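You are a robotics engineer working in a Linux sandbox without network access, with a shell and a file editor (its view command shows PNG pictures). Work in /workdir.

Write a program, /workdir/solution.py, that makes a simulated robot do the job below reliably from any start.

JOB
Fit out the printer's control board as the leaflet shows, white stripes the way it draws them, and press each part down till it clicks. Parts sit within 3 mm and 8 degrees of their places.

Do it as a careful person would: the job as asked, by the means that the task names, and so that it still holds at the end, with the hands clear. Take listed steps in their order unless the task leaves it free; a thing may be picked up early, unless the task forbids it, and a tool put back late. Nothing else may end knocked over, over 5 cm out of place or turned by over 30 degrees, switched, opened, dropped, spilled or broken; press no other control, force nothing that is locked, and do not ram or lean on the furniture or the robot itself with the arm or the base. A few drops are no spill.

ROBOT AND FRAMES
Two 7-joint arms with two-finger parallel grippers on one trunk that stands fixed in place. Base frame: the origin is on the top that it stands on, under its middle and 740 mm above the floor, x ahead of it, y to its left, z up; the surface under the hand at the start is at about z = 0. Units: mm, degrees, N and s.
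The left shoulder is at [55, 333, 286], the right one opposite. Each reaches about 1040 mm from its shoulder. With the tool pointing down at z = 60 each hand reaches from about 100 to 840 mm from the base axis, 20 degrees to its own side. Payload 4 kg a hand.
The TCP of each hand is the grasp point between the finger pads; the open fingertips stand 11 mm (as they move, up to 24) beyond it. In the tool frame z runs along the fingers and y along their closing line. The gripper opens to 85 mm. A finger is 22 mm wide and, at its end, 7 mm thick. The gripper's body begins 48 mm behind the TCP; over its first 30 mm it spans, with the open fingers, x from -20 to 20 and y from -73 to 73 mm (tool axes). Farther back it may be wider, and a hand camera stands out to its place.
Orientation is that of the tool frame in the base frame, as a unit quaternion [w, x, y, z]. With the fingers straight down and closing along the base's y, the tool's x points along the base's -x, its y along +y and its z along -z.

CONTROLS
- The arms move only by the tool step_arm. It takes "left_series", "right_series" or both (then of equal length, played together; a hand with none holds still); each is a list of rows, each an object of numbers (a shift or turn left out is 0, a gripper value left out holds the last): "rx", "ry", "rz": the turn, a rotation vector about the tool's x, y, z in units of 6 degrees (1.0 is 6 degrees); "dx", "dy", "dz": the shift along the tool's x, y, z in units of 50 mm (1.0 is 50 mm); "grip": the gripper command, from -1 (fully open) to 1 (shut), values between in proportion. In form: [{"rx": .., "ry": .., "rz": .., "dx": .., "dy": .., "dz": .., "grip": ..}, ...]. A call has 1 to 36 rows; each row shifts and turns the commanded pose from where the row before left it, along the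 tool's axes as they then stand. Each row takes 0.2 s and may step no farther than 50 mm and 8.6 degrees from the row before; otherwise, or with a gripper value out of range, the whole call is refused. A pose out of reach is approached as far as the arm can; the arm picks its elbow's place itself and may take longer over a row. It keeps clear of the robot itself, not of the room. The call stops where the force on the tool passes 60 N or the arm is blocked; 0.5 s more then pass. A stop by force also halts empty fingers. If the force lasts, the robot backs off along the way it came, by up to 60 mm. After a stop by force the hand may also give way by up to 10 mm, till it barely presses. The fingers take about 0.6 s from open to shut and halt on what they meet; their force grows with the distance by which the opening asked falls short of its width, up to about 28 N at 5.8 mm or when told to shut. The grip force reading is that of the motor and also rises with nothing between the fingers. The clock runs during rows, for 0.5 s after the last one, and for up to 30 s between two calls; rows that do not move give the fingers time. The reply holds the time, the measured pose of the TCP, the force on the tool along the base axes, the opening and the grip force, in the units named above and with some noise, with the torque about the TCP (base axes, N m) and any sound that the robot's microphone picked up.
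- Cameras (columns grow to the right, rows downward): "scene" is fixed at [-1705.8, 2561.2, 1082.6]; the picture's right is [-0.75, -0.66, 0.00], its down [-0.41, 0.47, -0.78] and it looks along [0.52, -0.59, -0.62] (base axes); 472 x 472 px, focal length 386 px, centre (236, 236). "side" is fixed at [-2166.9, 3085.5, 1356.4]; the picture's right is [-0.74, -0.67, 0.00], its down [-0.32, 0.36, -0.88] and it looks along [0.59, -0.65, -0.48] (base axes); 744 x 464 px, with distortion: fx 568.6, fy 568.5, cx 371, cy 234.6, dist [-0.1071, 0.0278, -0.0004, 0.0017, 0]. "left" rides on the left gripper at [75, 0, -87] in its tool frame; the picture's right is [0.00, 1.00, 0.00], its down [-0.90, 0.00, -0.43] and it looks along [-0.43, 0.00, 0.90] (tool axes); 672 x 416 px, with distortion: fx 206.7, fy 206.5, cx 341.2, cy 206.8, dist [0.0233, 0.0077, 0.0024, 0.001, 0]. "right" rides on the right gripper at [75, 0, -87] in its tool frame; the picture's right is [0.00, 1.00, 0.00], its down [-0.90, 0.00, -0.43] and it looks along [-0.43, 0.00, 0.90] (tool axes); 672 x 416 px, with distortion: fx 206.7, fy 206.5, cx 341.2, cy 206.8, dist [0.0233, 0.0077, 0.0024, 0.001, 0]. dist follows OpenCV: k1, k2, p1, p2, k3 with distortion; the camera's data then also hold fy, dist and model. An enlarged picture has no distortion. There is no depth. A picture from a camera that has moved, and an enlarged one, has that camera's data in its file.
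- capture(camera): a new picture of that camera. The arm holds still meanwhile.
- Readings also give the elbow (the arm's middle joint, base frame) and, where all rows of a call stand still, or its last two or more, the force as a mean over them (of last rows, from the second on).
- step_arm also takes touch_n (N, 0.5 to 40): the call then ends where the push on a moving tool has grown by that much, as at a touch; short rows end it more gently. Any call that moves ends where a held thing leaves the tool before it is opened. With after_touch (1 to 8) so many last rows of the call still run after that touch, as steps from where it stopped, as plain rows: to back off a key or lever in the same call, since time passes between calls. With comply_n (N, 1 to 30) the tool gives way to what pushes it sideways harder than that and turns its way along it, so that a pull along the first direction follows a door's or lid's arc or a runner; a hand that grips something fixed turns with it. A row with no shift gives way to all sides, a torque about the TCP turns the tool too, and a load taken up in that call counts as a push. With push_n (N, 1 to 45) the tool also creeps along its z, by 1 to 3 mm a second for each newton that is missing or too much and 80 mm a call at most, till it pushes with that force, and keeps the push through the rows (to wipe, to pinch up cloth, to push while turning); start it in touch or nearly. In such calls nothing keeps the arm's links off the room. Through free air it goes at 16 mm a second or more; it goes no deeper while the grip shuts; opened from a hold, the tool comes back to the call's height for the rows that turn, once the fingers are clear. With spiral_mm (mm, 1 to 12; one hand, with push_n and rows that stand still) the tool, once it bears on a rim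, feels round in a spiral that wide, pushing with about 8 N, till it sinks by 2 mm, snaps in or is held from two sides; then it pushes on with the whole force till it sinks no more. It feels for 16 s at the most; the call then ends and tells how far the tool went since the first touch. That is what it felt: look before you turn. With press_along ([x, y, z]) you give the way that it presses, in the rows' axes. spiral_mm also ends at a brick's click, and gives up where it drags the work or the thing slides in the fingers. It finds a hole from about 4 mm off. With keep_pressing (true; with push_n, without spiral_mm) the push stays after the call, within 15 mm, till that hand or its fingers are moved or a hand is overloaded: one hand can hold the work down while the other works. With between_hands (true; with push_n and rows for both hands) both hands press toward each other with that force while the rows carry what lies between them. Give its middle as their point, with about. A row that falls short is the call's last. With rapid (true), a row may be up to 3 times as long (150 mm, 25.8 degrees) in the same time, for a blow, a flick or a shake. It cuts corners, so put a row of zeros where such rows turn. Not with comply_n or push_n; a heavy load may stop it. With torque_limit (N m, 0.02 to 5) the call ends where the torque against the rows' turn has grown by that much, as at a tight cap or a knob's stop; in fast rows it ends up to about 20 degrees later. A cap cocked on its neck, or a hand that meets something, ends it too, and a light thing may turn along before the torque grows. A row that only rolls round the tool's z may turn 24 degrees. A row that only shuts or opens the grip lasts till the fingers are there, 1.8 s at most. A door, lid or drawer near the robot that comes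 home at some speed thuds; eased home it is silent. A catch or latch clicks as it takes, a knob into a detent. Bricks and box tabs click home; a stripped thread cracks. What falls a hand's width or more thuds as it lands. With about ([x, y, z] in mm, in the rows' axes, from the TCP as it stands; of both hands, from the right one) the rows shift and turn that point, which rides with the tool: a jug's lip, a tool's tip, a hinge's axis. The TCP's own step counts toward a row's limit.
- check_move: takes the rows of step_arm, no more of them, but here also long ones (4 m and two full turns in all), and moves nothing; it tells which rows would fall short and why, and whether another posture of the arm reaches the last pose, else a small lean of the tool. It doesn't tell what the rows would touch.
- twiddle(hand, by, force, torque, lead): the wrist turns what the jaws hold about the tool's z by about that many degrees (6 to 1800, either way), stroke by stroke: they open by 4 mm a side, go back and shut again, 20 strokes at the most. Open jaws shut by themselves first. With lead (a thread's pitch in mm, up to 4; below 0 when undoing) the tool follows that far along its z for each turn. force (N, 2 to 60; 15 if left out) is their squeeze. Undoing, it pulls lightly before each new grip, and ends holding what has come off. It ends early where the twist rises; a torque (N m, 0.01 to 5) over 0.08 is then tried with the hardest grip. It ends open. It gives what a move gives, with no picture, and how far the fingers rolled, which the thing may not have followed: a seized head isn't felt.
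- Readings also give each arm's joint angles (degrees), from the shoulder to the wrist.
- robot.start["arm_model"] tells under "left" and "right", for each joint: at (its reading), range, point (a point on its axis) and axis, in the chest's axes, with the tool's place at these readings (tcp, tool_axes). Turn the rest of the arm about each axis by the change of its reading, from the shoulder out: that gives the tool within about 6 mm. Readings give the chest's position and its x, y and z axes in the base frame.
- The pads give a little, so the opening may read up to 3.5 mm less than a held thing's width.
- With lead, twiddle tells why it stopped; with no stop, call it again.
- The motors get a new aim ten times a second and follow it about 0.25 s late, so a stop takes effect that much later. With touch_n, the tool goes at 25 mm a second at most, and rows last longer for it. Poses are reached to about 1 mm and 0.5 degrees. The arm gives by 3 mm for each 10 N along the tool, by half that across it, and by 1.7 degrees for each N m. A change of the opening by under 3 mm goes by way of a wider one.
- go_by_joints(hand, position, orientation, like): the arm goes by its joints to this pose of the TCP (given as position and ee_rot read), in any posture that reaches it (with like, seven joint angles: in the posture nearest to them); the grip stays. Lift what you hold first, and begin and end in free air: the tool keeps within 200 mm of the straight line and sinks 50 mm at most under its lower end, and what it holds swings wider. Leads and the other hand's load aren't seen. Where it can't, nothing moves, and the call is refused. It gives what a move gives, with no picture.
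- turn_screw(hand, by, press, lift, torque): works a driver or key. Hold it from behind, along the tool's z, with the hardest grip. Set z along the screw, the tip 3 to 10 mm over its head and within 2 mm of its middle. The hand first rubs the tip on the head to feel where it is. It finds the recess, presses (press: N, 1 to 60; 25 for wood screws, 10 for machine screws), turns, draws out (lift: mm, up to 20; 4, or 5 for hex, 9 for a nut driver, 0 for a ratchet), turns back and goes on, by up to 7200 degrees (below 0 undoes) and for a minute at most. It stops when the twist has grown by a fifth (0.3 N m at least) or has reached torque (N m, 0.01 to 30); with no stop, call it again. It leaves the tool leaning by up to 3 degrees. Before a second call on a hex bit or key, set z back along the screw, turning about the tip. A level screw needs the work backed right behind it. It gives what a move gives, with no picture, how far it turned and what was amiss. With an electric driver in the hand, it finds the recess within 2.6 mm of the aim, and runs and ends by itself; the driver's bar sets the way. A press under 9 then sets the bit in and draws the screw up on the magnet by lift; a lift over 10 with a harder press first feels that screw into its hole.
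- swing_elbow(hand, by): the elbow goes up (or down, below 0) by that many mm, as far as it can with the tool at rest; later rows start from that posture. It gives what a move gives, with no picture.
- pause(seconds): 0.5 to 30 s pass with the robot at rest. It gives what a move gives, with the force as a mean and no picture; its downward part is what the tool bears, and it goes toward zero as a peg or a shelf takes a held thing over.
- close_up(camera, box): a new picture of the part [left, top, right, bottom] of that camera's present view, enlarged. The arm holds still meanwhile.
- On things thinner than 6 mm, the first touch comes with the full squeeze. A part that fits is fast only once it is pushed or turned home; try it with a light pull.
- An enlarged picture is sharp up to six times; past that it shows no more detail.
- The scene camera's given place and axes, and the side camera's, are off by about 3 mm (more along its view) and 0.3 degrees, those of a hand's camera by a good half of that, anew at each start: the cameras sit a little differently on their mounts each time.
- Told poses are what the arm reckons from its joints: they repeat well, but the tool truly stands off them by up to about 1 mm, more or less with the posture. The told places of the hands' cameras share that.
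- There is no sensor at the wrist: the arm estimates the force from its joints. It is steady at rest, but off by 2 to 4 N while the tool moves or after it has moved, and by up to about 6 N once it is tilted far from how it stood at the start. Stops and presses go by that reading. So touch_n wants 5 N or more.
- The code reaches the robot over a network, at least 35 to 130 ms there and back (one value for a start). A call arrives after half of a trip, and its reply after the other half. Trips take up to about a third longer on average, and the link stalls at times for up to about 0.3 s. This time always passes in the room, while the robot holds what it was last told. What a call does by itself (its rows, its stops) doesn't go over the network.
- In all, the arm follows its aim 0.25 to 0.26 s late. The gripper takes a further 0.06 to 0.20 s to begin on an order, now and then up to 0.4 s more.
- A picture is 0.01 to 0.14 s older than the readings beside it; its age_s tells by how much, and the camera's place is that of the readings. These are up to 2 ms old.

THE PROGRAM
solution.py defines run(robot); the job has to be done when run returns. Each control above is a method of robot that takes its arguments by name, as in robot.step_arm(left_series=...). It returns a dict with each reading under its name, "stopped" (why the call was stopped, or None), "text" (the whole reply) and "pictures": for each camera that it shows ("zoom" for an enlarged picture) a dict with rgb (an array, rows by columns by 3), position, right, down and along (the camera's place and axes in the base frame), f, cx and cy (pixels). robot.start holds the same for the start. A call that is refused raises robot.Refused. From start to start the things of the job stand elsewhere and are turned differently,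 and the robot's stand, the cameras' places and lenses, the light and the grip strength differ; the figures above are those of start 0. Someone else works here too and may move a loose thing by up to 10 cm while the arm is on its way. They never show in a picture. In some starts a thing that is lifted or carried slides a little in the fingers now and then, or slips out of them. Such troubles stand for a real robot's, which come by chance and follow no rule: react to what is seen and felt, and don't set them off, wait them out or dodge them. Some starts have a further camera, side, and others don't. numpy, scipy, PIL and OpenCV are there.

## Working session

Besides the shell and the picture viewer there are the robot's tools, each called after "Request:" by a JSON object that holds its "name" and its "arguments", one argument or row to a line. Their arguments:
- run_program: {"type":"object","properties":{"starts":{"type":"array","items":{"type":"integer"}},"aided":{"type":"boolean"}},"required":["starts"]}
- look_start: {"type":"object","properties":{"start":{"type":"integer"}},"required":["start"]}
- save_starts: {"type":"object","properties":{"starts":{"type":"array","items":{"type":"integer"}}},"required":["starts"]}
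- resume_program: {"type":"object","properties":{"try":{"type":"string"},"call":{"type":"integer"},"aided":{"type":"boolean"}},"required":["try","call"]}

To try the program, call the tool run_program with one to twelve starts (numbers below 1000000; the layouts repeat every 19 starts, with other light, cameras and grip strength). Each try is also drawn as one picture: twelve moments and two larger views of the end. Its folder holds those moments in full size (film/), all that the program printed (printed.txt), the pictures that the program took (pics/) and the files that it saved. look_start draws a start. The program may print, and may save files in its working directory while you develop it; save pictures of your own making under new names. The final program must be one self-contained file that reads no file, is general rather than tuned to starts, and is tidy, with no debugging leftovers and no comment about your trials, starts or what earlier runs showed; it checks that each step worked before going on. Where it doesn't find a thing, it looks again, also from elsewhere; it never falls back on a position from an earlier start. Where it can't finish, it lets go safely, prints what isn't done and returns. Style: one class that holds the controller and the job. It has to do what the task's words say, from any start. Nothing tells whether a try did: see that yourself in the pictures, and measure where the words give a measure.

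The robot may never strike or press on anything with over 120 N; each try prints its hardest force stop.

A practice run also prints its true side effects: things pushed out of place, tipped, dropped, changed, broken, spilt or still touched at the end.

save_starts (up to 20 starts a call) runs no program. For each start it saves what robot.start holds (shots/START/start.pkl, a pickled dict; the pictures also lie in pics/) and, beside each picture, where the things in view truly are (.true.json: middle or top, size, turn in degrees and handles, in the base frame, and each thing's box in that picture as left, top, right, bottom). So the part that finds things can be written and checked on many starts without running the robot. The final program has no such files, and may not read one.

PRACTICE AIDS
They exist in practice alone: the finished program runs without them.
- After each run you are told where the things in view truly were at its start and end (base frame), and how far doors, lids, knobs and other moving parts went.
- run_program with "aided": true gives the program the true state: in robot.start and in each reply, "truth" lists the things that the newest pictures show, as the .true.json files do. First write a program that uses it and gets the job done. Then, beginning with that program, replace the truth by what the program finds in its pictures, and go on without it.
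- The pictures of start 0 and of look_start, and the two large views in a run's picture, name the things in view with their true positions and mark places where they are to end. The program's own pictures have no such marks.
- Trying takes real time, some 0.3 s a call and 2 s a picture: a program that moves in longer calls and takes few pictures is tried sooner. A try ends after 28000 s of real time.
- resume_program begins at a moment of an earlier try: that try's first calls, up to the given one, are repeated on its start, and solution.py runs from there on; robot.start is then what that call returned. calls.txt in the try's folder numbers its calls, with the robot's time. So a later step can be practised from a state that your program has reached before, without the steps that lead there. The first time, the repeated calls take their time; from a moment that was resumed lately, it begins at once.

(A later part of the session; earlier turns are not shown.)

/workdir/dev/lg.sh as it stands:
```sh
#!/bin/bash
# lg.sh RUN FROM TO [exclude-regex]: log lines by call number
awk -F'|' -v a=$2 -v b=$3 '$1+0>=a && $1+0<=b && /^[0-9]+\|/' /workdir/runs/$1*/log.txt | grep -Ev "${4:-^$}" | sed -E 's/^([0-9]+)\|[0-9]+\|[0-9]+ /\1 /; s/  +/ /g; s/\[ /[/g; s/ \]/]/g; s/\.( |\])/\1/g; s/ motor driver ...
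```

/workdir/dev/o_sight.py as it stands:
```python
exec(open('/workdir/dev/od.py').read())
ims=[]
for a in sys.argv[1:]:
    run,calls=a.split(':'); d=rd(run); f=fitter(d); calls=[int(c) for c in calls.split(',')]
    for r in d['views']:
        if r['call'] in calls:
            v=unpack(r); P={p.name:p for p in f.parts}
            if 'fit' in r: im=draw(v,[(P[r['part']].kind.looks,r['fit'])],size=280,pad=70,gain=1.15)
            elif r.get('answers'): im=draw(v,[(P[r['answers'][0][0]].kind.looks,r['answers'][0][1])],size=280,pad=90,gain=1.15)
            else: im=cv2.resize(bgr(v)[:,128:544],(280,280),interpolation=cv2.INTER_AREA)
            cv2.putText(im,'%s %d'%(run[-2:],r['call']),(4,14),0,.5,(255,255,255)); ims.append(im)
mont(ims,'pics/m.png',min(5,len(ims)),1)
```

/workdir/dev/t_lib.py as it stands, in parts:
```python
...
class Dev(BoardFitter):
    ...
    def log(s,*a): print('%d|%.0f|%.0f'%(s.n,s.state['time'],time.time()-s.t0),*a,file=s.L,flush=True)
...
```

Request:
{"name": "run_program", "arguments": {
  "starts": [81,82,84,85,88,91,92,93]
}}

```text
start 81: the program ran to its end; ended at 1216 s after 698 calls; force stops 0; side effects: none; picture: runs/021_start81/film.png
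truly, at the start (base frame, mm): control board middle [458.0, -50.0, 21.0], turned -90.0 degrees; purple motor driver middle [429.0, 375.0, 7.0], turned 68.0 degrees; green motor driver middle [387.0, 150.0, 11.0], turned 81.0 degrees; red motor driver middle [362.0, 328.0, 7.0], turned -114.0 degrees; orange motor driver middle [327.0, 57.0, 7.0], turned 26.0 degrees; processor module middle [423.0, -384.0, 15.0], turned 160.0 degrees; bed relay middle [174.0, -157.0, 12.0], turned 72.0 degrees; blue fuse middle [334.0, -165.0, 3.0], turned -120.0 degrees; red fuse middle [181.0, -8.0, 3.0], turned 103.0 degrees; green terminal plug middle [438.0, -186.0, 12.0], turned -54.0 degrees; grey terminal plug middle [225.0, -176.0, 12.0], turned -156.0 degrees; purple heat sink middle [304.0, 96.0, 7.0], turned -155.0 degrees; green heat sink middle [417.0, 194.0, 11.0], turned 155.0 degrees; red heat sink middle [282.0, -89.0, 7.0], turned -106.0 degrees; orange heat sink middle [303.0, -18.0, 7.0], turned 7.0 degrees; fan bridge middle [556.0, 316.0, 24.0], turned -63.0 degrees
truly, at the end (base frame, mm): control board middle [458.0, -50.0, 21.0], turned -90.0 degrees; purple motor driver middle [488.0, -2.0, 32.0], turned -90.0 degrees; green motor driver middle [488.0, -34.0, 32.0], turned -90.0 degrees; red motor driver middle [488.0, -66.0, 32.0], turned -90.0 degrees; orange motor driver middle [488.0, -98.0, 32.0], turned -90.0 degrees; processor module middle [431.0, -50.0, 32.0], turned -90.0 degrees; bed relay middle [432.0, -86.0, 37.0], turned -90.0 degrees; blue fuse middle [432.0, -16.0, 34.0], turned 90.0 degrees; red fuse middle [432.0, 12.0, 34.0], turned 89.0 degrees; green terminal plug middle [416.0, -120.0, 37.0], turned -90.0 degrees; grey terminal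 plug middle [449.0, -120.0, 37.0], turned -91.0 degrees; purple heat sink middle [486.0, -2.0, 44.0], turned 90.0 degrees; green heat sink middle [486.0, -34.0, 44.0], turned -90.0 degrees; red heat sink middle [486.0, -66.0, 44.0], turned 0.0 degrees; orange heat sink middle [486.0, -98.0, 44.0], turned 90.0 degrees; fan bridge middle [488.0, -50.0, 46.0], turned -90.0 degrees
not fitted []

start 82: the program ran to its end; ended at 969 s after 590 calls; force stops 0; side effects: none; picture: runs/021_start82/film.png
truly, at the start (base frame, mm): control board middle [339.0, 82.0, 21.0], turned -17.0 degrees; purple motor driver middle [294.0, 277.0, 11.0], turned -2.0 degrees; green motor driver middle [437.0, 354.0, 15.0], turned 103.0 degrees; red motor driver middle [563.0, 471.0, 7.0], turned 76.0 degrees; orange motor driver middle [359.0, 291.0, 11.0], turned 89.0 degrees; processor module middle [283.0, -291.0, 7.0], turned -119.0 degrees; bed relay middle [229.0, -170.0, 16.0], turned -157.0 degrees; blue fuse middle [439.0, -47.0, 3.0], turned 20.0 degrees; purple heat sink middle [183.0, 160.0, 7.0], turned 132.0 degrees; green heat sink middle [179.0, 208.0, 7.0], turned 164.0 degrees; red heat sink middle [169.0, 10.0, 7.0], turned 18.0 degrees; orange heat sink middle [309.0, 207.0, 7.0], turned -45.0 degrees; fan bridge middle [576.0, 396.0, 24.0], turned 179.0 degrees; board leaflet middle [576.0, 100.0, 133.0], turned -90.0 degrees; right module tray middle [328.0, -143.0, 7.0], turned -89.0 degrees; left module tray middle [331.0, 337.0, 7.0], turned -92.0 degrees
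truly, at the end (base frame, mm): control board middle [339.0, 82.0, 21.0], turned -17.0 degrees; purple motor driver middle [302.0, 125.0, 32.0], turned -17.0 degrees; green motor driver middle [332.0, 115.0, 32.0], turned -17.0 degrees; red motor driver middle [363.0, 106.0, 32.0], turned -17.0 degrees; orange motor driver middle [393.0, 96.0, 32.0], turned -17.0 degrees; processor module middle [330.0, 56.0, 32.0], turned -17.0 degrees; bed relay middle [365.0, 45.0, 37.0], turned -17.0 degrees; blue fuse middle [298.0, 66.0, 34.0], turned 163.0 degrees; green terminal plug middle [393.0, 22.0, 36.0], turned -17.0 degrees; grey terminal plug middle [403.0, 53.0, 37.0], turned -17.0 degrees; orange heat sink middle [393.0, 95.0, 44.0], turned -17.0 degrees; fan bridge middle [347.0, 111.0, 46.0], turned 163.0 degrees; blue lead middle [313.0, -640.0, 3.0]; yellow lead middle [337.0, -580.0, 3.0]; red lead middle [361.0, -640.0, 3.0]
not fitted []

start 84: the program ran to its end; ended at 1063 s after 615 calls; force stops 0; side effects: none; picture: runs/021_start84/film.png
truly, at the start (base frame, mm): control board middle [254.0, 66.0, 21.0], turned -131.0 degrees; purple motor driver middle [466.0, 119.0, 7.0], turned -2.0 degrees; green motor driver middle [236.0, 423.0, 7.0], turned 160.0 degrees; red motor driver middle [430.0, 455.0, 7.0], turned -12.0 degrees; orange motor driver middle [290.0, 229.0, 15.0], turned 150.0 degrees; processor module middle [316.0, -376.0, 7.0], turned 16.0 degrees; bed relay middle [440.0, -219.0, 16.0], turned 162.0 degrees; blue fuse middle [418.0, -91.0, 3.0], turned -136.0 degrees; red fuse middle [279.0, -89.0, 3.0], turned 32.0 degrees; green terminal plug middle [435.0, -270.0, 16.0], turned 95.0 degrees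; grey terminal plug middle [417.0, -50.0, 12.0], turned 31.0 degrees; purple heat sink middle [303.0, 454.0, 7.0], turned 32.0 degrees; green heat sink middle [466.0, 463.0, 7.0], turned -154.0 degrees; red heat sink middle [174.0, 229.0, 7.0], turned 136.0 degrees; orange heat sink middle [374.0, 413.0, 7.0], turned -142.0 degrees; fan bridge middle [600.0, 355.0, 24.0], turned -139.0 degrees
truly, at the end (base frame, mm): control board middle [254.0, 66.0, 21.0], turned -131.0 degrees; purple motor driver middle [308.0, 83.0, 32.0], turned -130.0 degrees; green motor driver middle [287.0, 59.0, 32.0], turned -131.0 degrees; red motor driver middle [267.0, 34.0, 32.0], turned -131.0 degrees; orange motor driver middle [246.0, 10.0, 32.0], turned -131.0 degrees; processor module middle [233.0, 84.0, 32.0], turned -131.0 degrees; bed relay middle [210.0, 57.0, 37.0], turned -131.0 degrees; blue fuse middle [256.0, 109.0, 34.0], turned -130.0 degrees; green terminal plug middle [176.0, 40.0, 36.0], turned -130.0 degrees; grey terminal plug middle [202.0, 19.0, 36.0], turned -131.0 degrees; green heat sink middle [286.0, 60.0, 44.0], turned 50.0 degrees; orange heat sink middle [244.0, 11.0, 44.0], turned 139.0 degrees; fan bridge middle [277.0, 47.0, 46.0], turned -131.0 degrees
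not fitted []

start 85: the program ran to its end; ended at 1189 s after 695 calls; force stops 0; side effects: none; picture: runs/021_start85/film.png
truly, at the start (base frame, mm): control board middle [461.0, 7.0, 21.0], turned -92.0 degrees; purple motor driver middle [357.0, 95.0, 7.0], turned -156.0 degrees; green motor driver middle [296.0, 131.0, 7.0], turned 172.0 degrees; red motor driver middle [452.0, 253.0, 11.0], turned 126.0 degrees; orange motor driver middle [222.0, 152.0, 7.0], turned 76.0 degrees; processor module middle [280.0, -187.0, 17.0], turned 64.0 degrees; bed relay middle [498.0, -187.0, 12.0], turned 9.0 degrees; blue fuse middle [232.0, -203.0, 11.0], turned 103.0 degrees; red fuse middle [375.0, -228.0, 7.0], turned -167.0 degrees; green terminal plug middle [340.0, 20.0, 12.0], turned 87.0 degrees; grey terminal plug middle [444.0, -207.0, 16.0], turned 43.0 degrees; purple heat sink middle [437.0, 150.0, 7.0], turned 95.0 degrees; green heat sink middle [293.0, 61.0, 7.0], turned 136.0 degrees; red heat sink middle [333.0, -88.0, 7.0], turned -3.0 degrees; orange heat sink middle [434.0, 401.0, 7.0], turned -82.0 degrees; fan bridge middle [549.0, 327.0, 24.0], turned 99.0 degrees
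truly, at the end (base frame, mm): control board middle [462.0, 7.0, 21.0], turned -92.0 degrees; purple motor driver middle [493.0, 54.0, 32.0], turned -92.0 degrees; green motor driver middle [492.0, 22.0, 32.0], turned -92.0 degrees; red motor driver middle [491.0, -10.0, 32.0], turned -92.0 degrees; orange motor driver middle [490.0, -42.0, 32.0], turned -92.0 degrees; processor module middle [435.0, 8.0, 33.0], turned -92.0 degrees; bed relay middle [434.0, -28.0, 37.0], turned 88.0 degrees; blue fuse middle [436.0, 42.0, 34.0], turned -92.0 degrees; red fuse middle [380.0, -231.0, 14.0], turned -163.0 degrees; green terminal plug middle [418.0, -61.0, 37.0], turned -92.0 degrees; grey terminal plug middle [451.0, -62.0, 37.0], turned -93.0 degrees; purple heat sink middle [491.0, 54.0, 44.0], turned -2.0 degrees; green heat sink middle [490.0, 22.0, 44.0], turned -2.0 degrees; red heat sink middle [489.0, -10.0, 44.0], turned 178.0 degrees; orange heat sink middle [488.0, -42.0, 44.0], turned 178.0 degrees; fan bridge middle [492.0, 6.0, 46.0], turned 88.0 degrees
not fitted ['red fuse']

start 88: the program ran to its end; ended at 1651 s after 929 calls; force stops 0; side effects: none; picture: runs/021_start88/film.png
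truly, at the start (base frame, mm): control board middle [462.0, 136.0, 21.0], turned -91.0 degrees; purple motor driver middle [351.0, 553.0, 7.0], turned -148.0 degrees; green motor driver middle [322.0, 211.0, 7.0], turned -19.0 degrees; red motor driver middle [454.0, 330.0, 15.0], turned -168.0 degrees; processor module middle [430.0, -80.0, 11.0], turned -121.0 degrees; bed relay middle [194.0, 113.0, 12.0], turned 106.0 degrees; blue fuse middle [435.0, 278.0, 3.0], turned -68.0 degrees; red fuse middle [344.0, 15.0, 3.0], turned 6.0 degrees; green terminal plug middle [215.0, -208.0, 8.0], turned 104.0 degrees; grey terminal plug middle [339.0, 62.0, 12.0], turned 36.0 degrees; purple heat sink middle [420.0, 547.0, 7.0], turned 155.0 degrees; green heat sink middle [592.0, 392.0, 7.0], turned 64.0 degrees; red heat sink middle [392.0, 332.0, 11.0], turned -6.0 degrees; orange heat sink middle [183.0, 192.0, 7.0], turned 41.0 degrees; fan bridge middle [616.0, 517.0, 24.0], turned -89.0 degrees; right module tray middle [357.0, -119.0, 7.0], turned -84.0 degrees
truly, at the end (base frame, mm): control board middle [462.0, 136.0, 21.0], turned -91.0 degrees; purple motor driver middle [493.0, 184.0, 32.0], turned -91.0 degrees; green motor driver middle [493.0, 152.0, 32.0], turned -91.0 degrees; red motor driver middle [492.0, 120.0, 32.0], turned -91.0 degrees; processor module middle [436.0, 136.0, 32.0], turned -91.0 degrees; blue fuse middle [437.0, 170.0, 34.0], turned 89.0 degrees; red fuse middle [437.0, 198.0, 34.0], turned 89.0 degrees; grey terminal plug middle [453.0, 66.0, 37.0], turned -90.0 degrees; purple heat sink middle [491.0, 184.0, 44.0], turned 89.0 degrees; green heat sink middle [491.0, 152.0, 44.0], turned -91.0 degrees; red heat sink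 middle [490.0, 120.0, 44.0], turned -1.0 degrees; fan bridge middle [706.0, 514.0, 24.0], turned -89.0 degrees; blue lead middle [363.0, -590.0, 3.0]
not fitted ['pale fan bridge']

start 91: the program ran to its end; ended at 1436 s after 803 calls; force stops 0; side effects: none; picture: runs/021_start91/film.png
truly, at the start (base frame, mm): control board middle [400.0, 244.0, 21.0], turned 58.0 degrees; purple motor driver middle [417.0, 419.0, 13.0], turned 36.0 degrees; green motor driver middle [238.0, 337.0, 7.0], turned -61.0 degrees; red motor driver middle [372.0, 610.0, 7.0], turned 66.0 degrees; orange motor driver middle [381.0, 693.0, 7.0], turned -11.0 degrees; processor module middle [306.0, 19.0, 13.0], turned -26.0 degrees; bed relay middle [193.0, 168.0, 12.0], turned 3.0 degrees; blue fuse middle [209.0, 261.0, 3.0], turned 165.0 degrees; red fuse middle [393.0, -26.0, 11.0], turned 35.0 degrees; green terminal plug middle [195.0, -56.0, 12.0], turned 145.0 degrees; grey terminal plug middle [330.0, 62.0, 12.0], turned -22.0 degrees; purple heat sink middle [176.0, 354.0, 7.0], turned -55.0 degrees; green heat sink middle [352.0, 560.0, 11.0], turned 102.0 degrees; red heat sink middle [426.0, 651.0, 7.0], turned 146.0 degrees; orange heat sink middle [172.0, 400.0, 7.0], turned 105.0 degrees; fan bridge middle [620.0, 605.0, 24.0], turned 66.0 degrees
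truly, at the end (base frame, mm): control board middle [400.0, 244.0, 21.0], turned 58.0 degrees; purple motor driver middle [349.0, 219.0, 32.0], turned 58.0 degrees; green motor driver middle [366.0, 246.0, 32.0], turned 58.0 degrees; red motor driver middle [383.0, 273.0, 32.0], turned 58.0 degrees; orange motor driver middle [400.0, 300.0, 32.0], turned 58.0 degrees; processor module middle [423.0, 229.0, 32.0], turned 58.0 degrees; bed relay middle [442.0, 260.0, 37.0], turned -122.0 degrees; blue fuse middle [405.0, 200.0, 34.0], turned -122.0 degrees; red fuse middle [390.0, 176.0, 34.0], turned -120.0 degrees; green terminal plug middle [473.0, 280.0, 37.0], turned 58.0 degrees; grey terminal plug middle [445.0, 298.0, 36.0], turned 58.0 degrees; purple heat sink middle [351.0, 218.0, 44.0], turned -122.0 degrees; green heat sink middle [368.0, 245.0, 44.0], turned -32.0 degrees; red heat sink middle [385.0, 272.0, 44.0], turned -32.0 degrees; orange heat sink middle [402.0, 299.0, 44.0], turned 58.0 degrees; fan bridge middle [375.0, 260.0, 46.0], turned 58.0 degrees
not fitted []

start 92: the program ran to its end; ended at 1191 s after 672 calls; force stops 0; side effects: none; picture: runs/021_start92/film.png
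truly, at the start (base frame, mm): control board middle [271.0, 107.0, 21.0], turned -143.0 degrees; purple motor driver middle [330.0, 474.0, 7.0], turned 29.0 degrees; green motor driver middle [143.0, 251.0, 7.0], turned 94.0 degrees; red motor driver middle [170.0, 425.0, 7.0], turned -173.0 degrees; orange motor driver middle [274.0, 294.0, 11.0], turned 47.0 degrees; processor module middle [176.0, -41.0, 7.0], turned 97.0 degrees; bed relay middle [253.0, -133.0, 15.0], turned -168.0 degrees; blue fuse middle [338.0, -46.0, 3.0], turned -20.0 degrees; red fuse middle [354.0, -255.0, 9.0], turned -86.0 degrees; green terminal plug middle [441.0, -6.0, 12.0], turned -138.0 degrees; grey terminal plug middle [464.0, -111.0, 8.0], turned -88.0 degrees; purple heat sink middle [572.0, 447.0, 7.0], turned 39.0 degrees; green heat sink middle [289.0, 401.0, 11.0], turned -41.0 degrees; orange heat sink middle [217.0, 352.0, 11.0], turned 29.0 degrees; fan bridge middle [486.0, 418.0, 24.0], turned -79.0 degrees; board leaflet middle [581.0, 82.0, 133.0], turned -91.0 degrees
truly, at the end (base frame, mm): control board middle [271.0, 107.0, 21.0], turned -143.0 degrees; purple motor driver middle [328.0, 112.0, 32.0], turned -143.0 degrees; green motor driver middle [302.0, 92.0, 32.0], turned -143.0 degrees; red motor driver middle [277.0, 73.0, 32.0], turned -143.0 degrees; orange motor driver middle [251.0, 54.0, 32.0], turned -143.0 degrees; processor module middle [255.0, 129.0, 32.0], turned -143.0 degrees; bed relay middle [227.0, 107.0, 37.0], turned 37.0 degrees; blue fuse middle [282.0, 149.0, 34.0], turned -143.0 degrees; green terminal plug middle [190.0, 99.0, 36.0], turned -143.0 degrees; grey terminal plug middle [210.0, 72.0, 36.0], turned -143.0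 degrees; purple heat sink middle [327.0, 113.0, 44.0], turned -143.0 degrees; green heat sink middle [301.0, 94.0, 44.0], turned -143.0 degrees; fan bridge middle [289.0, 83.0, 46.0], turned -143.0 degrees; blue lead middle [313.0, -640.0, 3.0]; yellow lead middle [337.0, -580.0, 3.0]; red lead middle [361.0, -640.0, 3.0]
not fitted []

start 93: the program ran to its end; ended at 2180 s after 1208 calls; force stops 0; side effects: none; picture: runs/021_start93/film.png
truly, at the start (base frame, mm): control board middle [458.0, -100.0, 21.0], turned -90.0 degrees; purple motor driver middle [252.0, -185.0, 7.0], turned -86.0 degrees; green motor driver middle [440.0, 18.0, 7.0], turned -170.0 degrees; red motor driver middle [368.0, 286.0, 7.0], turned -4.0 degrees; orange motor driver middle [274.0, 97.0, 11.0], turned -114.0 degrees; processor module middle [310.0, -489.0, 7.0], turned -39.0 degrees; bed relay middle [432.0, -298.0, 16.0], turned -68.0 degrees; red fuse middle [421.0, -378.0, 7.0], turned 117.0 degrees; green terminal plug middle [416.0, -237.0, 12.0], turned -13.0 degrees; grey terminal plug middle [469.0, -287.0, 16.0], turned 156.0 degrees; purple heat sink middle [235.0, 242.0, 7.0], turned -107.0 degrees; green heat sink middle [528.0, 136.0, 7.0], turned 6.0 degrees; red heat sink middle [208.0, -149.0, 7.0], turned -97.0 degrees; orange heat sink middle [329.0, -78.0, 7.0], turned -119.0 degrees; fan bridge middle [617.0, 276.0, 24.0], turned -83.0 degrees; board leaflet middle [626.0, -100.0, 133.0], turned -90.0 degrees
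truly, at the end (base frame, mm): control board middle [458.0, -101.0, 21.0], turned -90.0 degrees; purple motor driver middle [488.0, -53.0, 32.0], turned -90.0 degrees; green motor driver middle [488.0, -85.0, 32.0], turned -90.0 degrees; red motor driver middle [488.0, -117.0, 32.0], turned -90.0 degrees; orange motor driver middle [488.0, -149.0, 32.0], turned -91.0 degrees; processor module middle [431.0, -101.0, 32.0], turned -90.0 degrees; bed relay middle [432.0, -136.0, 38.0], turned -90.0 degrees; blue fuse middle [432.0, -67.0, 34.0], turned 90.0 degrees; red fuse middle [432.0, -39.0, 34.0], turned 90.0 degrees; green terminal plug middle [416.0, -171.0, 37.0], turned -91.0 degrees; grey terminal plug middle [449.0, -180.0, 37.0], turned -90.0 degrees; purple heat sink middle [486.0, -53.0, 44.0], turned -90.0 degrees; green heat sink middle [486.0, -85.0, 44.0], turned 0.0 degrees; red heat sink middle [486.0, -117.0, 44.0], turned -90.0 degrees; orange heat sink middle [486.0, -149.0, 44.0], turned 0.0 degrees; fan bridge middle [488.0, -101.0, 46.0], turned -90.0 degrees
not fitted ['grey terminal plug']
```

```bash
cd /workdir; cat > dev/ov.sh <<'E'
#!/bin/bash
# ov.sh RUN : call numbers at which each part starts
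for d in /workdir/runs/$1*; do echo -n "$(basename $d): "; grep -E "=====|NOT FIT|END|Traceback" $d/log.txt | sed -E 's/^([0-9]+)\|[0-9]+\|[0-9]+ ===== (...)[a-z]* (.).*/\1\2\3/; s/^([0-9]+)\|[0-9]+\|[0-9]+ (NOT|END).*/\1\2/' | paste -s -d' '; done
E
chmod +x dev/ov.sh; dev/ov.sh 021
```

```text
021_start81: 89purm 116grem 139redm 222oram 372purh 396greh 421redh 447orah 478blup 507yelr 535redf 580bluf 619gret 644gret 668palf 698END
021_start82: 95purm 139grem 162redm 190oram 218purh 241greh 264redh 287orah 310blup 339yelr 363redf 434bluf 507gret 531gret 560palf 590END
021_start84: 134purm 160grem 188redm 211oram 283purh 308greh 331redh 358orah 383blup 410yelr 434redf 484bluf 531gret 556gret 585palf 615END
021_start85: 96purm 120grem 143redm 277oram 300purh 323greh 346redh 369orah 395blup 419yelr 477redf 567NOT 567bluf 614gret 641gret 665palf 695END
021_start88: 112purm 282grem 305redm 331oram 379purh 464greh 489redh 512orah 539blup 565yelr 589redf 635bluf 680gret 704gret 757palf 927NOT 929END
021_start91: 98purm 122grem 150redm 176oram 199purh 245greh 271redh 295orah 318blup 342yelr 372redf 476bluf 528gret 666gret 775palf 803END
021_start92: 83purm 109grem 136redm 162oram 189purh 217greh 240redh 268orah 294blup 380yelr 407redf 475bluf 545gret 618gret 643palf 672END
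021_start93: 89purm 135grem 250redm 275oram 323purh 351greh 383redh 410orah 433blup 460yelr 484redf 603bluf 708gret 1141NOT 1141gret 1176palf 1208END
```

```bash
cd /workdir && X='slide True|hold True|set_gap|press_in True|nothing|snap|board True|seat True True|! step_arm stopped'; W=150 dev/lg.sh 021_start85 477 567 "$X" | head -50
```

```text
477 FITTED yellow relay
477 ===== red fuse red fuse c[375 -227.5 6.1] up[-1 0 0] yaw56
477 plan red fuse None
480 tips_over left top [372.18 -228.43 8.74] shift [20.78 12 0] z[0 0 -1] (10s)
481 slide False z29.8 err[0 0.5 3.8] F[0 -1 2] stopped in row 5 (left hand): the force on the tool changed by as much as was asked; the commanded pose
485 nudge red fuse (22s)
487 identify left [385 -222 6] red fuse c[373.4 -228.8 6.1] up[-1 0 0] yaw-8 m 0.91 s 0.93 | other None | alt 0.81
487 look_again red fuse True
487 plan red fuse None
490 tips_over left top [370.51 -229.69 8.73] shift [20.78 -12 0] z[0 0 -1] (9s)
495 nudge red fuse (20s)
497 identify left [384 -235 6] red fuse c[372.1 -228.7 6.1] up[-1 0 0] yaw-4 m 0.87 s 0.92 | other None | alt 0.72
497 look_again red fuse True
497 plan red fuse None
500 tips_over left top [369.43 -229.97 8.73] shift [20.78 -12 0] z[0.23 0.12 -0.97] (9s)
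505 nudge red fuse (20s)
507 identify left [383 -235 6] red fuse c[372.2 -228.8 6.1] up[1 0 0] yaw-163 m 0.92 s 1.00 | other None | alt 0.77
507 look_again red fuse True
507 plan red fuse None
510 tips_over left top [369.59 -230.19 8.73] shift [20.78 -12 0] z[0.23 0.12 -0.97] (10s)
515 nudge red fuse (19s)
517 identify left [383 -235 6] red fuse c[373.6 -226.9 6] up[1 0 0] yaw-98 m 0.85 s 0.88 | other None | alt 0.73
517 look_again red fuse True
517 plan red fuse None
520 tips_over left top [371.53 -228.98 8.8] shift [24 0 0] z[0 0 -1]
525 nudge red fuse (13s)
527 identify left [386 -227 6] red fuse c[373.1 -228.1 6.1] up[-1 0 0] yaw43 m 0.86 s 0.85 | other None | alt 0.73
527 look_again red fuse True
527 plan red fuse None
530 tips_over left top [371.28 -230.52 8.71] shift [20.78 -12 0] z[0 0 -1] (9s)
535 nudge red fuse (20s)
537 identify left [383 -234 6] red fuse c[371 -228.4 6.1] up[-1 0 0] yaw38 m 0.91 s 0.93 | other None | alt 0.73
537 look_again red fuse True
537 plan red fuse None
540 tips_over left top [370.23 -231.31 8.71] shift [24 0 0] z[0 0 -1] (8s)
541 slide False z29.7 err[0.2 0 4] F[-2 -1 1] stopped in row 5 (left hand): the force on the tool changed by as much as was asked; the commanded pose 
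545 nudge red fuse (19s)
547 identify left [383 -228 6] red fuse c[371 -228.3 6] up[1 0 0] yaw-143 m 0.90 s 0.91 | other None | alt 0.79
547 look_again red fuse True
547 plan red fuse None
550 tips_over left top [370.2 -231.23 8.65] shift [20.78 -12 0] z[0.23 0.12 -0.97] (8s)
555 nudge red fuse (18s)
557 identify left [381 -234 6] red fuse c[369.9 -228.8 6.2] up[-1 0 0] yaw44 m 0.90 s 0.92 | other None | alt 0.74
557 look_again red fuse True
557 plan red fuse None
560 tips_over left top [369.19 -231.7 8.9] shift [20.78 12 0] z[0 0 -1]
565 nudge red fuse (15s)
567 identify left [380 -223 6] red fuse c[379.1 -231.1 12.9] up[0 1 0] yaw17 m 0.78 s 0.79 | other None | alt 0.61
567 look_again red fuse True
567 NOT FITTED red fuse
```

```bash
cd /workdir && X='slide True|hold True|set_gap|press_in True|nothing|snap|board True|seat True True|! step_arm stopped|identify'; W=150 dev/lg.sh 021_start88 757 929 "$X" | head -30; echo;  W=150 dev/lg.sh 021_start93 708 830 'nothing|snap|identify|! step_arm stopped' | head -70
```

```text
757 FITTED greenP
757 ===== pale fan bridge pale fan bridge c[616 517.6 23.4] up[0 0 1] yaw91
757 plan pale fan bridge left w44 lean0 c2.0 cost 2.4 SEAT
764 sight d[0.4 0 0.1] [0.1 0 0.1] f0.91 c0.99
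766 sight d[-0.2 -0.1 0] [0 0 0] f0.88 c0.99
770 slide False z99.5 err[-0.1 -0.2 -0.6] F[0 2 0] stopped in row 4 (left hand): the held thing left the tool; the commanded pose is now the measured 
773 travel FAILED left [390 795 430] z[0 0 -1] x[0 -1 0] from [-29 39 2 59 -13 82 -88]
816 survey missing [] (89s)
816 plan pale fan bridge None
822 tips_over left top [698.4 519.03 47.05] shift [-24 0 0] z[0.43 -0.26 -0.87] (22s)
827 nudge pale fan bridge (29s)
829 look_again pale fan bridge True
829 plan pale fan bridge None
833 tips_over left top [713.36 519.08 17.25] shift [-20.78 12 0] z[0.5 -0.01 -0.87]
838 nudge pale fan bridge (14s)
841 look_again pale fan bridge True
841 plan pale fan bridge None
845 tips_over left top [714.64 518.65 15.42] shift [-12 20.78 0] z[0.5 -0.01 -0.87]
850 nudge pale fan bridge (15s)
853 look_again pale fan bridge True
853 plan pale fan bridge None
857 tips_over left top [711 526.47 15.85] shift [4.5 -7.79 0] z[0.5 -0.01 -0.87]
862 nudge pale fan bridge (11s)
865 look_again pale fan bridge True
865 plan pale fan bridge None
869 tips_over left top [711.09 526.75 15.67] shift [-20.78 12 0] z[0.5 -0.01 -0.87] (9s)
874 nudge pale fan bridge (14s)
879 look_again pale fan bridge True
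879 plan pale fan bridge None
883 tips_over left top [708 528.05 26.44] shift [-12 -20.78 0] z[0.5 -0.01 -0.87] (9s)

708 seat True True [0.7 0.3 0.2] [0.4 0.2 0.1] f0.98
708 FITTED blue fuse
708 ===== greyP greyP c[469.4 -286.2 15.5] up[-0.01 -0.03 1] yaw156
708 plan greyP right w16 lean0 c1.0 cost 1.6 SEAT
715 sight d[-0.3 -0.6 0.1] [-1.2 0.9 0.4] f0.71 c0.80
717 sight d[-0.1 0.2 -0.2] [-1 0.1 0.1] f0.83 c-0.19
720 look_again greyP True
720 plan greyP right w16 lean0 c1.0 cost 1.2 SEAT
723 sight d[0 -0.2 0] [-0.8 0.8 0.3] f0.77 c0.82
725 sight d[0 0.2 -0.3] [0 0 0.3] f0.65 c-0.08
728 look_again greyP True
728 plan greyP right w16 lean0 c1.0 cost 1.2 SEAT
731 sight d[-0.2 -0.1 0] [-0.5 1.2 0.6] f0.70 c0.82
733 sight d[-0.1 0 -0.1] [0 0 0.3] f0.77 c-0.18
736 look_again greyP True
736 plan greyP right w16 lean0 c1.0 cost 1.2 SEAT
739 sight d[0.1 0 0] [-0.5 1.1 0.3] f0.78 c0.82
741 sight d[0.1 -0.1 -0.1] [0 0 0.4] f0.76 c-0.08
744 look_again greyP True
744 plan greyP right w16 lean0 c1.0 cost 1.2 SEAT
747 sight d[0.1 0.1 0] [-0.5 1.1 0.4] f0.77 c0.82
749 sight d[-0.1 0 -0.2] [0 0 0.2] f0.69 c-0.17
752 look_again greyP True
752 plan greyP right w16 lean0 c1.0 cost 1.2 SEAT
755 sight d[-0.3 0.4 -0.4] [-0.5 2.2 1.2] f0.77 c0.79
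757 sight d[0.2 -0.2 -0.1] [0 0 0.2] f0.71 c-0.15
760 look_again greyP True
760 plan greyP right w16 lean0 c1.0 cost 1.2 SEAT
763 sight d[-0.2 0.4 -0.4] [-0.5 1.1 0.5] f0.79 c0.82
765 sight d[0.1 -0.3 -0.3] [-0.8 0 0.2] f0.81 c-0.25
768 look_again greyP True
768 plan greyP right w16 lean0 c1.0 cost 1.1 SEAT
771 sight d[0.2 -0.4 0.1] [0 0 0.3] f0.79 c0.82
773 sight d[-0.1 0.4 -0.2] [0 0 0.2] f0.61 c-0.13
776 look_again greyP True
776 plan greyP right w16 lean0 c1.0 cost 1.1 SEAT
779 sight d[0 0.2 0.1] [0 0 0.3] f0.76 c0.84
781 sight d[0.2 0.2 -0.2] [-0.7 -0.1 0.1] f0.79 c-0.20
784 look_again greyP True
784 plan greyP right w16 lean0 c1.0 cost 1.1 SEAT
787 sight d[0.1 0.1 0.1] [0 0 0.3] f0.68 c0.81
789 sight d[0.3 0.4 -0.3] [0 0 0.2] f0.72 c-0.16
792 look_again greyP True
792 plan greyP right w16 lean0 c1.0 cost 1.1 SEAT
795 sight d[-0.1 0 0] [0 0 0.5] f0.74 c0.81
797 sight d[0.5 0.5 -0.1] [1.1 -0.7 0.1] f0.84 c-0.21
800 look_again greyP True
800 plan greyP right w16 lean0 c1.1 cost 1.1 SEAT
803 sight d[-0.4 0.4 -1.3] [-1.1 2.3 0.7] f0.87 c0.92
805 sight d[-0.2 -0.1 -0.1] [0 0 0.2] f0.81 c0.69
806 slide True z38.8 err[0.2 -0.1 -0.4] F[1 0 2] 
807 set_gap gap 16.1 force 28 F[0.8 0.1 1.9]
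810 hold True [0 0.1 0] [0 0 0] f0.77 
810 plan greyP right w16 lean0 c1.1 cost 1.1 SEAT
812 board True [0.2 0.9 0.4] yaw -0.12 z0.2 s0.83
813 hold False [3.6 -0.6 -1.9] [-0.4 16.4 -0.5] f0.64 greyP
813 plan greyP right w16 lean-15 c1.1 cost 1.6 SEAT
815 board True [-0.1 0.1 0.3] yaw 0.11 z0.5 s0.76
816 hold True [-1.7 0.2 2.3] [-0.1 2.9 0.1] f0.61 
818 hold False [-1.2 0 -4.6] [-0.3 25.3 0.2] f0.59 greyP
820 plan greyP right w16 lean-45 c1.6 cost 9.9 STAGE greyP c[288 -156 11.6] up[0 0 1] yaw-90
823 hold True [-1.6 -0.1 -2.7] [-0.2 4.1 0.1] f0.62 
825 slide False z18.1 err[-0.6 0.2 7.7] F[-1 -1 2] stopped in row 4 (right hand): the force on the tool changed by as much as was asked; the commanded
826 slide True z25.8 err[0 0 0] F[-1 -1 2] 
830 sight d[-0.5 1.3 0] [0 0 -4.1] f0.15 c0.02 nostripe
```

```bash
cd /workdir && python3 dev/o_sight.py 021_start93:715,717,725,810,813,816,818,823,830 021_start85:487,507,567; W=150 dev/lg.sh 021_start93 830 1141 'nothing|snap|! step_arm stopped|slide True|hold True|sight d|set_gap|look_again|board True' | head -70
```

```text
832 identify right [287 -155 12] greyP c[288.1 -150.6 7.8] up[1 0.01 0] yaw-170 m 0.73 s 0.73 | other None | alt 0.59
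832 plan greyP right w16 lean45 c2.4 cost 4.9 SEAT
840 identify right [288 -153 7] greyP c[288.3 -150.6 7.9] up[1 0.01 -0.01] yaw156 m 0.74 s 0.77 | other None | alt 0.57
840 plan greyP right w16 lean45 c2.7 cost 4.9 SEAT
850 hold False [3.5 0.3 -0.3] [0.2 8.7 0] f0.96 greyP
850 plan greyP right w16 lean30 c2.1 cost 2.6 SEAT
854 hold False [0.5 -0.7 1.9] [-0.5 13.7 -0.3] f0.58 greyP
854 plan greyP right w16 lean30 c1.9 cost 2.4 SEAT
865 press_in False at [-1.8 -4.1 2.2] [] (18s)
872 identify right [449 -171 39] greyP c[445.5 -172.3 42.6] up[0.05 -0.03 1] yaw-91 m -0.47 s 0.27 | other None | alt None
872 seat False False [-3.7 -2.5 6] [-2.9 1.9 -0.5] f0.32
940 survey missing ['greyP'] (128s)
963 travel FAILED left [390 795 430] z[0 0 -1] x[0 -1 0] from [-85 -3 5 105 0 78 -90]
999 survey missing ['greyP'] (148s)
1022 travel FAILED left [340 855 430] z[0 0 -1] x[0 -1 0] from [-83 -2 7 105 0 78 -120]
1056 identify left [116 428 6] greyP c[119.3 433.8 12.2] up[0.73 0.68 0.06] yaw94 m 0.34 s 0.25 | other None | alt 0.31
1058 identify left [94 426 6] greyP c[99.5 432.5 12.6] up[0.37 0.31 0.88] yaw-47 m 0.32 s 0.26 | other None | alt 0.30
1060 identify left [72 428 6] greyP c[74.5 434.3 10.1] up[-0.99 0.11 0.09] yaw-19 m 0.37 s 0.36 | other None | alt 0.32
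1064 identify left [366 -564 6] greyP c[362 -568.1 11.5] up[-0.82 -0.31 0.49] yaw72 m 0.16 s 0.39 | other None | alt 0.13
1066 identify left [364 -586 6] greyP c[361.4 -577.1 10] up[-0.05 1 0.09] yaw-179 m 0.13 s 0.35 | other None | alt 0.13
1076 survey missing ['greyP'] (173s)
1141 survey missing ['greyP'] (147s)
1141 NOT FITTED greyP
1141 ===== greenP greenP c[415.9 -238.5 11.8] up[0 0 1] yaw-13
1141 plan greenP right w16 lean0 c0.9 cost 1.1 SEAT
```

View /workdir/pics/m.png

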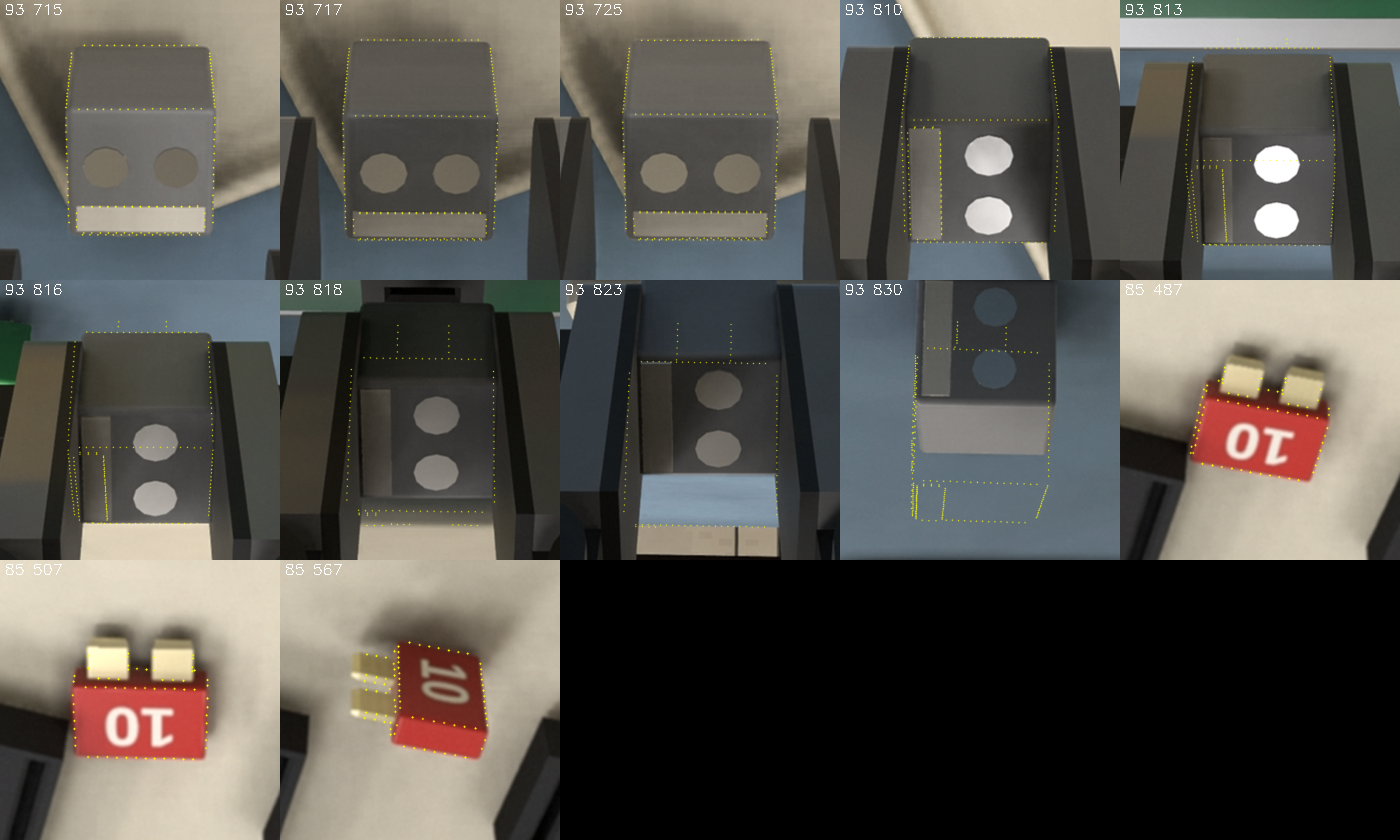

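```bash
cd /workdir && X='slide True|hold True|set_gap|press_in True|nothing|snap|board True|seat True True|! step_arm stopped|sight d|travel FAILED left \[3.. [78]|travel FAILED left \[420 7|look_again.*True|m -?0\.[0-4]'; for a in "81 223 371" "85 144 276" "88 113 281" "91 529 774" "93 136 249"; do set -- $a; echo "--- $1"; W=135 dev/lg.sh 021_start$1 $2 $3 "$X" | sed -E 's/ \| other.*//; s/stopped in row [0-9]+ \([a-z]+ hand\): //' | head -32; done
```

```text
--- 81
232 plan orangeD left w25 lean0 c2.6 cost 3.2 SEAT
233 ! go_by_joints stopped (left hand): the held thing left the tool; the commanded pose is now the measured one []
233 travel FAILED left [488 -98 104] z[0 0 -1] x[0 1 0] from [46 34 1 106 -1 40 56] (10s)
236 travel FAILED left [340 855 430] z[0 0 -1] x[0 -1 0] from [55 36 2 101 13 49 57]
282 identify right [298 -44 6] orangeD c[296.3 -42.4 7] up[0 0 -1] yaw50 m 0.81 s 0.93
282 survey missing [] (152s)
282 plan orangeD right w19 lean-135 c6.7 cost 26.9 STAGE orangeD c[272 36 12.5] up[0 1 0] yaw-150
292 plan orangeD right w19 lean-135 c6.7 cost 25.6 STAGE orangeD c[272 36 12.5] up[0 1 0] yaw-150
295 travel FAILED right [290 5 74] z[-0.35 0.61 -0.71] x[0.35 -0.61 -0.71] from [-2 52 -26 106 -23 53 138]
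295 plan orangeD right w19 lean-135 c6.7 cost 28.1 STAGE orangeD c[272 36 12.5] up[0 1 0] yaw-150
298 travel FAILED right [290 5 74] z[-0.35 0.61 -0.71] x[0.35 -0.61 -0.71] from [-2 52 -26 106 -23 53 138]
298 plan orangeD right w19 lean-135 c6.7 cost 30.6 STAGE orangeD c[272 36 12.5] up[0 1 0] yaw-150
301 travel FAILED right [290 5 74] z[-0.35 0.61 -0.71] x[0.35 -0.61 -0.71] from [-2 52 -26 106 -23 53 138]
301 plan orangeD right w19 lean-135 c6.7 cost 33.1 STAGE orangeD c[272 36 12.5] up[0 1 0] yaw-150
304 travel FAILED right [290 5 74] z[-0.35 0.61 -0.71] x[0.35 -0.61 -0.71] from [-2 52 -26 106 -23 53 138]
304 plan orangeD right w19 lean-135 c6.7 cost 35.6 STAGE orangeD c[272 36 12.5] up[0 1 0] yaw-150
307 travel FAILED right [290 5 74] z[-0.35 0.61 -0.71] x[0.35 -0.61 -0.71] from [-2 52 -26 106 -23 53 138]
307 travel FAILED right [429 60 67] z[-0.54 0.46 -0.71] x[-0.54 0.45 0.71] from [-2 52 -26 106 -23 53 138]
316 plan orangeD left w19 lean-135 c6.7 cost 35.8 STAGE orangeD c[208 68 12.5] up[0 1 0] yaw180
330 plan orangeD left w19 lean-135 c4.9 cost 30.5 STAGE orangeD c[272 36 12.5] up[0 1 0] yaw-150
339 plan orangeD right w19 lean60 c2.7 cost 16.1 STAGE orangeD c[160 36 7] up[0 0 1] yaw-60
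346 plan orangeD right w19 lean60 c8.9 cost 13.8 SEAT
356 plan orangeD right w19 lean60 c8.9 cost 13.4 SEAT
--- 85
154 hold False [-1.8 -0.1 0.1] [0.2 17.2 -0.3] f0.93 nostripe redD
154 plan redD None
163 plan redD right w19 lean-135 c4.7 cost 24.2 STAGE redD c[224 -44 12.5] up[0 -1 0] yaw180
173 hold False [0 0 0] [0 0 0] f0.24 nostripe redD
176 slide False z11.2 err[0.4 0.6 14.9] F[-2 1 -1] the force on the tool changed by as much as was aske
184 identify right [351 84 8] redD c[352.8 84.3 6.6] up[0 0 -1] yaw-55 m 0.86 s 0.97
184 plan redD left w19 lean-135 c4.7 cost 25.9 STAGE redD c[224 52 12.5] up[0 -1 0] yaw0
197 hold False [0 0 0] [0 0 0] f0.30 nostripe redD
200 slide False z10.5 err[0.9 0.4 15] F[0 -1 2] the force on the tool changed by as much as was asked; t
207 identify left [352 68 7] redD c[353.6 69 6.9] up[0 0 -1] yaw-55 m 0.93 s 1.00
207 plan redD left w19 lean135 c4.7 cost 27.0 STAGE redD c[304 132 12.5] up[0 -1 0] yaw150
217 plan redD left w19 lean135 c4.7 cost 26.0 STAGE redD c[304 132 12.5] up[0 -1 0] yaw150
219 hold False [2.6 0 2.1] [-0.6 10.7 0.8] f0.63 nostripe redD
219 plan redD left w19 lean120 c5.0 cost 26.9 STAGE redD c[352 100 12.5] up[0 -1 0] yaw90
230 identify left [353 100 13] redD c[364.4 100.8 10.9] up[0.01 0.9 0.43] yaw-90 m 0.93 s 0.97
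230 plan redD right w19 lean30 c1.5 cost 14.3 STAGE redD c[352 84 7] up[0 0 1] yaw-90
244 plan redD right w19 lean30 c1.8 cost 13.6 STAGE redD c[304 132 7] up[0 0 1] yaw30
254 plan redD right w19 lean0 c1.5 cost 1.8 SEAT
264 plan redD right w19 lean0 c1.5 cost 1.8 SEAT
--- 88
122 plan purpleD left w19 lean-30 c8.6 cost 10.5 SEAT
125 ! go_by_joints stopped (left hand): the held thing left the tool; the commanded pose is now the measured one []
125 travel FAILED left [470 184 103] z[0.51 -0.01 -0.86] x[-0.86 0.02 -0.51] from [14 28 -13 125 9 31 -20] (18s)
128 travel FAILED left [340 855 430] z[0 0 -1] x[0 -1 0] from [20 29 0 116 -5 47 -16]
174 identify right [374 176 6] purpleD c[376.4 177.3 7] up[0 0 -1] yaw-94 m 0.69 s 0.78
176 identify right [374 176 6] purpleD c[378.9 178.3 14.6] up[0.39 0.57 -0.73] yaw170 m 0.59 s 0.69
178 identify right [374 176 6] purpleD c[376.4 176.4 7] up[0 0 -1] yaw87 m 0.73 s 0.81
178 survey missing [] (215s)
178 plan purpleD right w19 lean150 c3.9 cost 30.1 STAGE purpleD c[128 -28 12.5] up[0 -1 0] yaw120
188 hold False [3 0.1 3.4] [0.3 23.6 -0.1] f0.65 nostripe purpleD
188 plan purpleD right w19 lean120 c5.8 cost 23.9 STAGE purpleD c[352 164 12.5] up[0 -1 0] yaw60
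191 hold False [-2.6 0 -3.7] [0 -23.5 -0.1] f0.81 nostripe purpleD
191 plan purpleD right w19 lean150 c3.9 cost 29.1 STAGE purpleD c[272 276 12.5] up[0 -1 0] yaw30
200 plan purpleD right w19 lean90 c1.3 cost 18.6 STAGE purpleD c[288 116 12.5] up[0 -1 0] yaw0
211 plan purpleD right w19 lean90 c1.3 cost 18.6 STAGE purpleD c[288 132 12.5] up[0 -1 0] yaw0
220 plan purpleD right w19 lean60 c8.4 cost 10.8 SEAT
230 plan purpleD right w19 lean60 c8.4 cost 10.3 SEAT
233 board False [0.2 2.2 0] yaw -0.05 z-0.2 s0.37
237 find_board False [462.56 135.6 -0.2] (20s)
237 plan purpleD right w19 lean60 c8.4 cost 10.3 SEAT
239 board False [0.2 2.4 0] yaw -0.07 z-0.2 s0.38
243 find_board False [462.56 135.6 -0.2] (17s)
243 plan purpleD right w19 lean60 c6.8 cost 26.7 STAGE purpleD c[128 -28 7] up[0 0 1] yaw120
246 travel FAILED right [166 -6 67] z[-0.75 -0.43 -0.5] x[-0.43 -0.25 0.87] from [82 44 -4 89 72 68 -128] (8s)
246 plan purpleD right w19 lean60 c6.8 cost 29.2 STAGE purpleD c[128 -28 7] up[0 0 1] yaw120
258 plan purpleD right w19 lean-30 c8.6 cost 9.7 SEAT
268 plan purpleD right w19 lean-30 c8.6 cost 9.4 SEAT
--- 91
542 plan greyP right w16 lean-90 c1.2 cost 10.0 STAGE greyP c[160.1 132 8] up[-1 0 0] yaw0
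551 plan greyP right w16 lean-30 c2.1 cost 4.7 SEAT
562 plan greyP right w16 lean-30 c2.4 cost 3.4 SEAT
564 ! go_by_joints stopped (right hand): the held thing left the tool; the commanded pose is now the measured one ['heard: thud']
564 travel FAILED right [432 278 105] z[0.27 0.43 -0.86] x[-0.46 -0.73 -0.5] from [42 49 -28 79 35 39 154] (10s)
591 travel FAILED left [340 855 430] z[0 0 -1] x[0 -1 0] from [-83 -2 7 105 0 78 -30]
614 identify left [350 122 6] greyP c[348.9 122.3 8] up[-1 0 0] yaw48 m 0.72 s 0.78
614 survey missing [] (116s)
614 plan greyP right w16 lean90 c1.2 cost 11.9 STAGE greyP c[208.1 276 8] up[-1 0 0] yaw30
628 plan greyP right w16 lean90 c1.0 cost 11.5 STAGE greyP c[208.1 276 8] up[-1 0 0] yaw30
638 plan greyP left w16 lean-30 c2.1 cost 5.1 SEAT
651 plan greyP left w16 lean-30 c2.1 cost 2.6 SEAT
666 FITTED greyP
666 ===== greenP greenP c[194.9 -55.7 11.8] up[0 0 1] yaw145
666 plan greenP left w16 lean0 c1.1 cost 1.5 SEAT
676 plan greenP left w16 lean0 c1.1 cost 1.5 SEAT
677 ! go_by_joints stopped (left hand): the held thing left the tool; the commanded pose is now the measured one []
677 travel FAILED left [473 281 108] z[0 0 -1] x[0.53 0.85 0] from [19 30 0 109 0 41 -23] (12s)
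680 travel FAILED left [420 745 430] z[0 0 -1] x[0 -1 0] from [13 36 1 100 -10 54 -35]
727 identify right [522 116 6] greenP c[522.9 115.5 8.1] up[0 -1 0] yaw82 m 0.86 s 0.85
727 survey missing [] (118s)
727 plan greenP right w16 lean-45 c1.9 cost 11.5 STAGE greenP c[160 52 11.6] up[0 0 1] yaw120
737 plan greenP right w16 lean-45 c1.9 cost 10.1 STAGE greenP c[160 52 11.6] up[0 0 1] yaw120
742 slide False z30.2 err[0.2 0.1 1.7] F[-3 -1 4] the force on the tool changed by as much as was asked;
747 plan greenP left w16 lean-15 c1.1 cost 2.4 SEAT
760 plan greenP left w16 lean-15 c1.1 cost 1.9 SEAT
--- 93
139 plan greenD left w19 lean-120 c4.0 cost 23.0 STAGE greenD c[448 260 12.5] up[0 1 0] yaw150
151 identify left [441 16 7] greenD c[440.4 16.6 6.9] up[0 0 -1] yaw-170 m 0.82 s 0.97
151 plan greenD left w19 lean-120 c4.0 cost 23.0 STAGE greenD c[448 260 12.5] up[0 1 0] yaw150
159 plan greenD right w19 lean-135 c4.7 cost 22.4 STAGE greenD c[192 36 12.5] up[0 -1 0] yaw180
170 plan greenD right w19 lean-135 c4.7 cost 22.9 STAGE greenD c[288 -156 12.5] up[0 1 0] yaw30
181 plan greenD right w19 lean-135 c4.7 cost 23.3 STAGE greenD c[288 -156 12.5] up[0 1 0] yaw30
191 plan greenD right w19 lean60 c4.0 cost 14.3 STAGE greenD c[176 -44 7] up[0 0 1] yaw-60
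200 identify right [289 -157 13] greenD c[287.7 -155.2 12.4] up[0 1 0] yaw28 m 0.87 s 0.97
200 plan greenD right w19 lean-45 c2.9 cost 12.1 STAGE greenD c[288 -172 7] up[0 0 1] yaw0
210 hold False [1.7 -0.1 3.5] [0.1 15.3 -0.3] f0.72 greenD
210 plan greenD right w19 lean-60 c4.0 cost 23.5 STAGE greenD c[320 -220 12.5] up[0 1 0] yaw-150
226 identify right [321 -220 13] greenD c[319.9 -218.5 10.8] up[-0.01 0.9 0.44] yaw-149 m 0.92 s 0.93
226 plan greenD right w19 lean15 c3.9 cost 5.9 SEAT
232 slide False z22.6 err[-0.5 0.5 2.1] F[0 2 2] the force on the tool changed by as much as was asked; 
236 plan greenD right w19 lean15 c3.4 cost 4.3 SEAT
```

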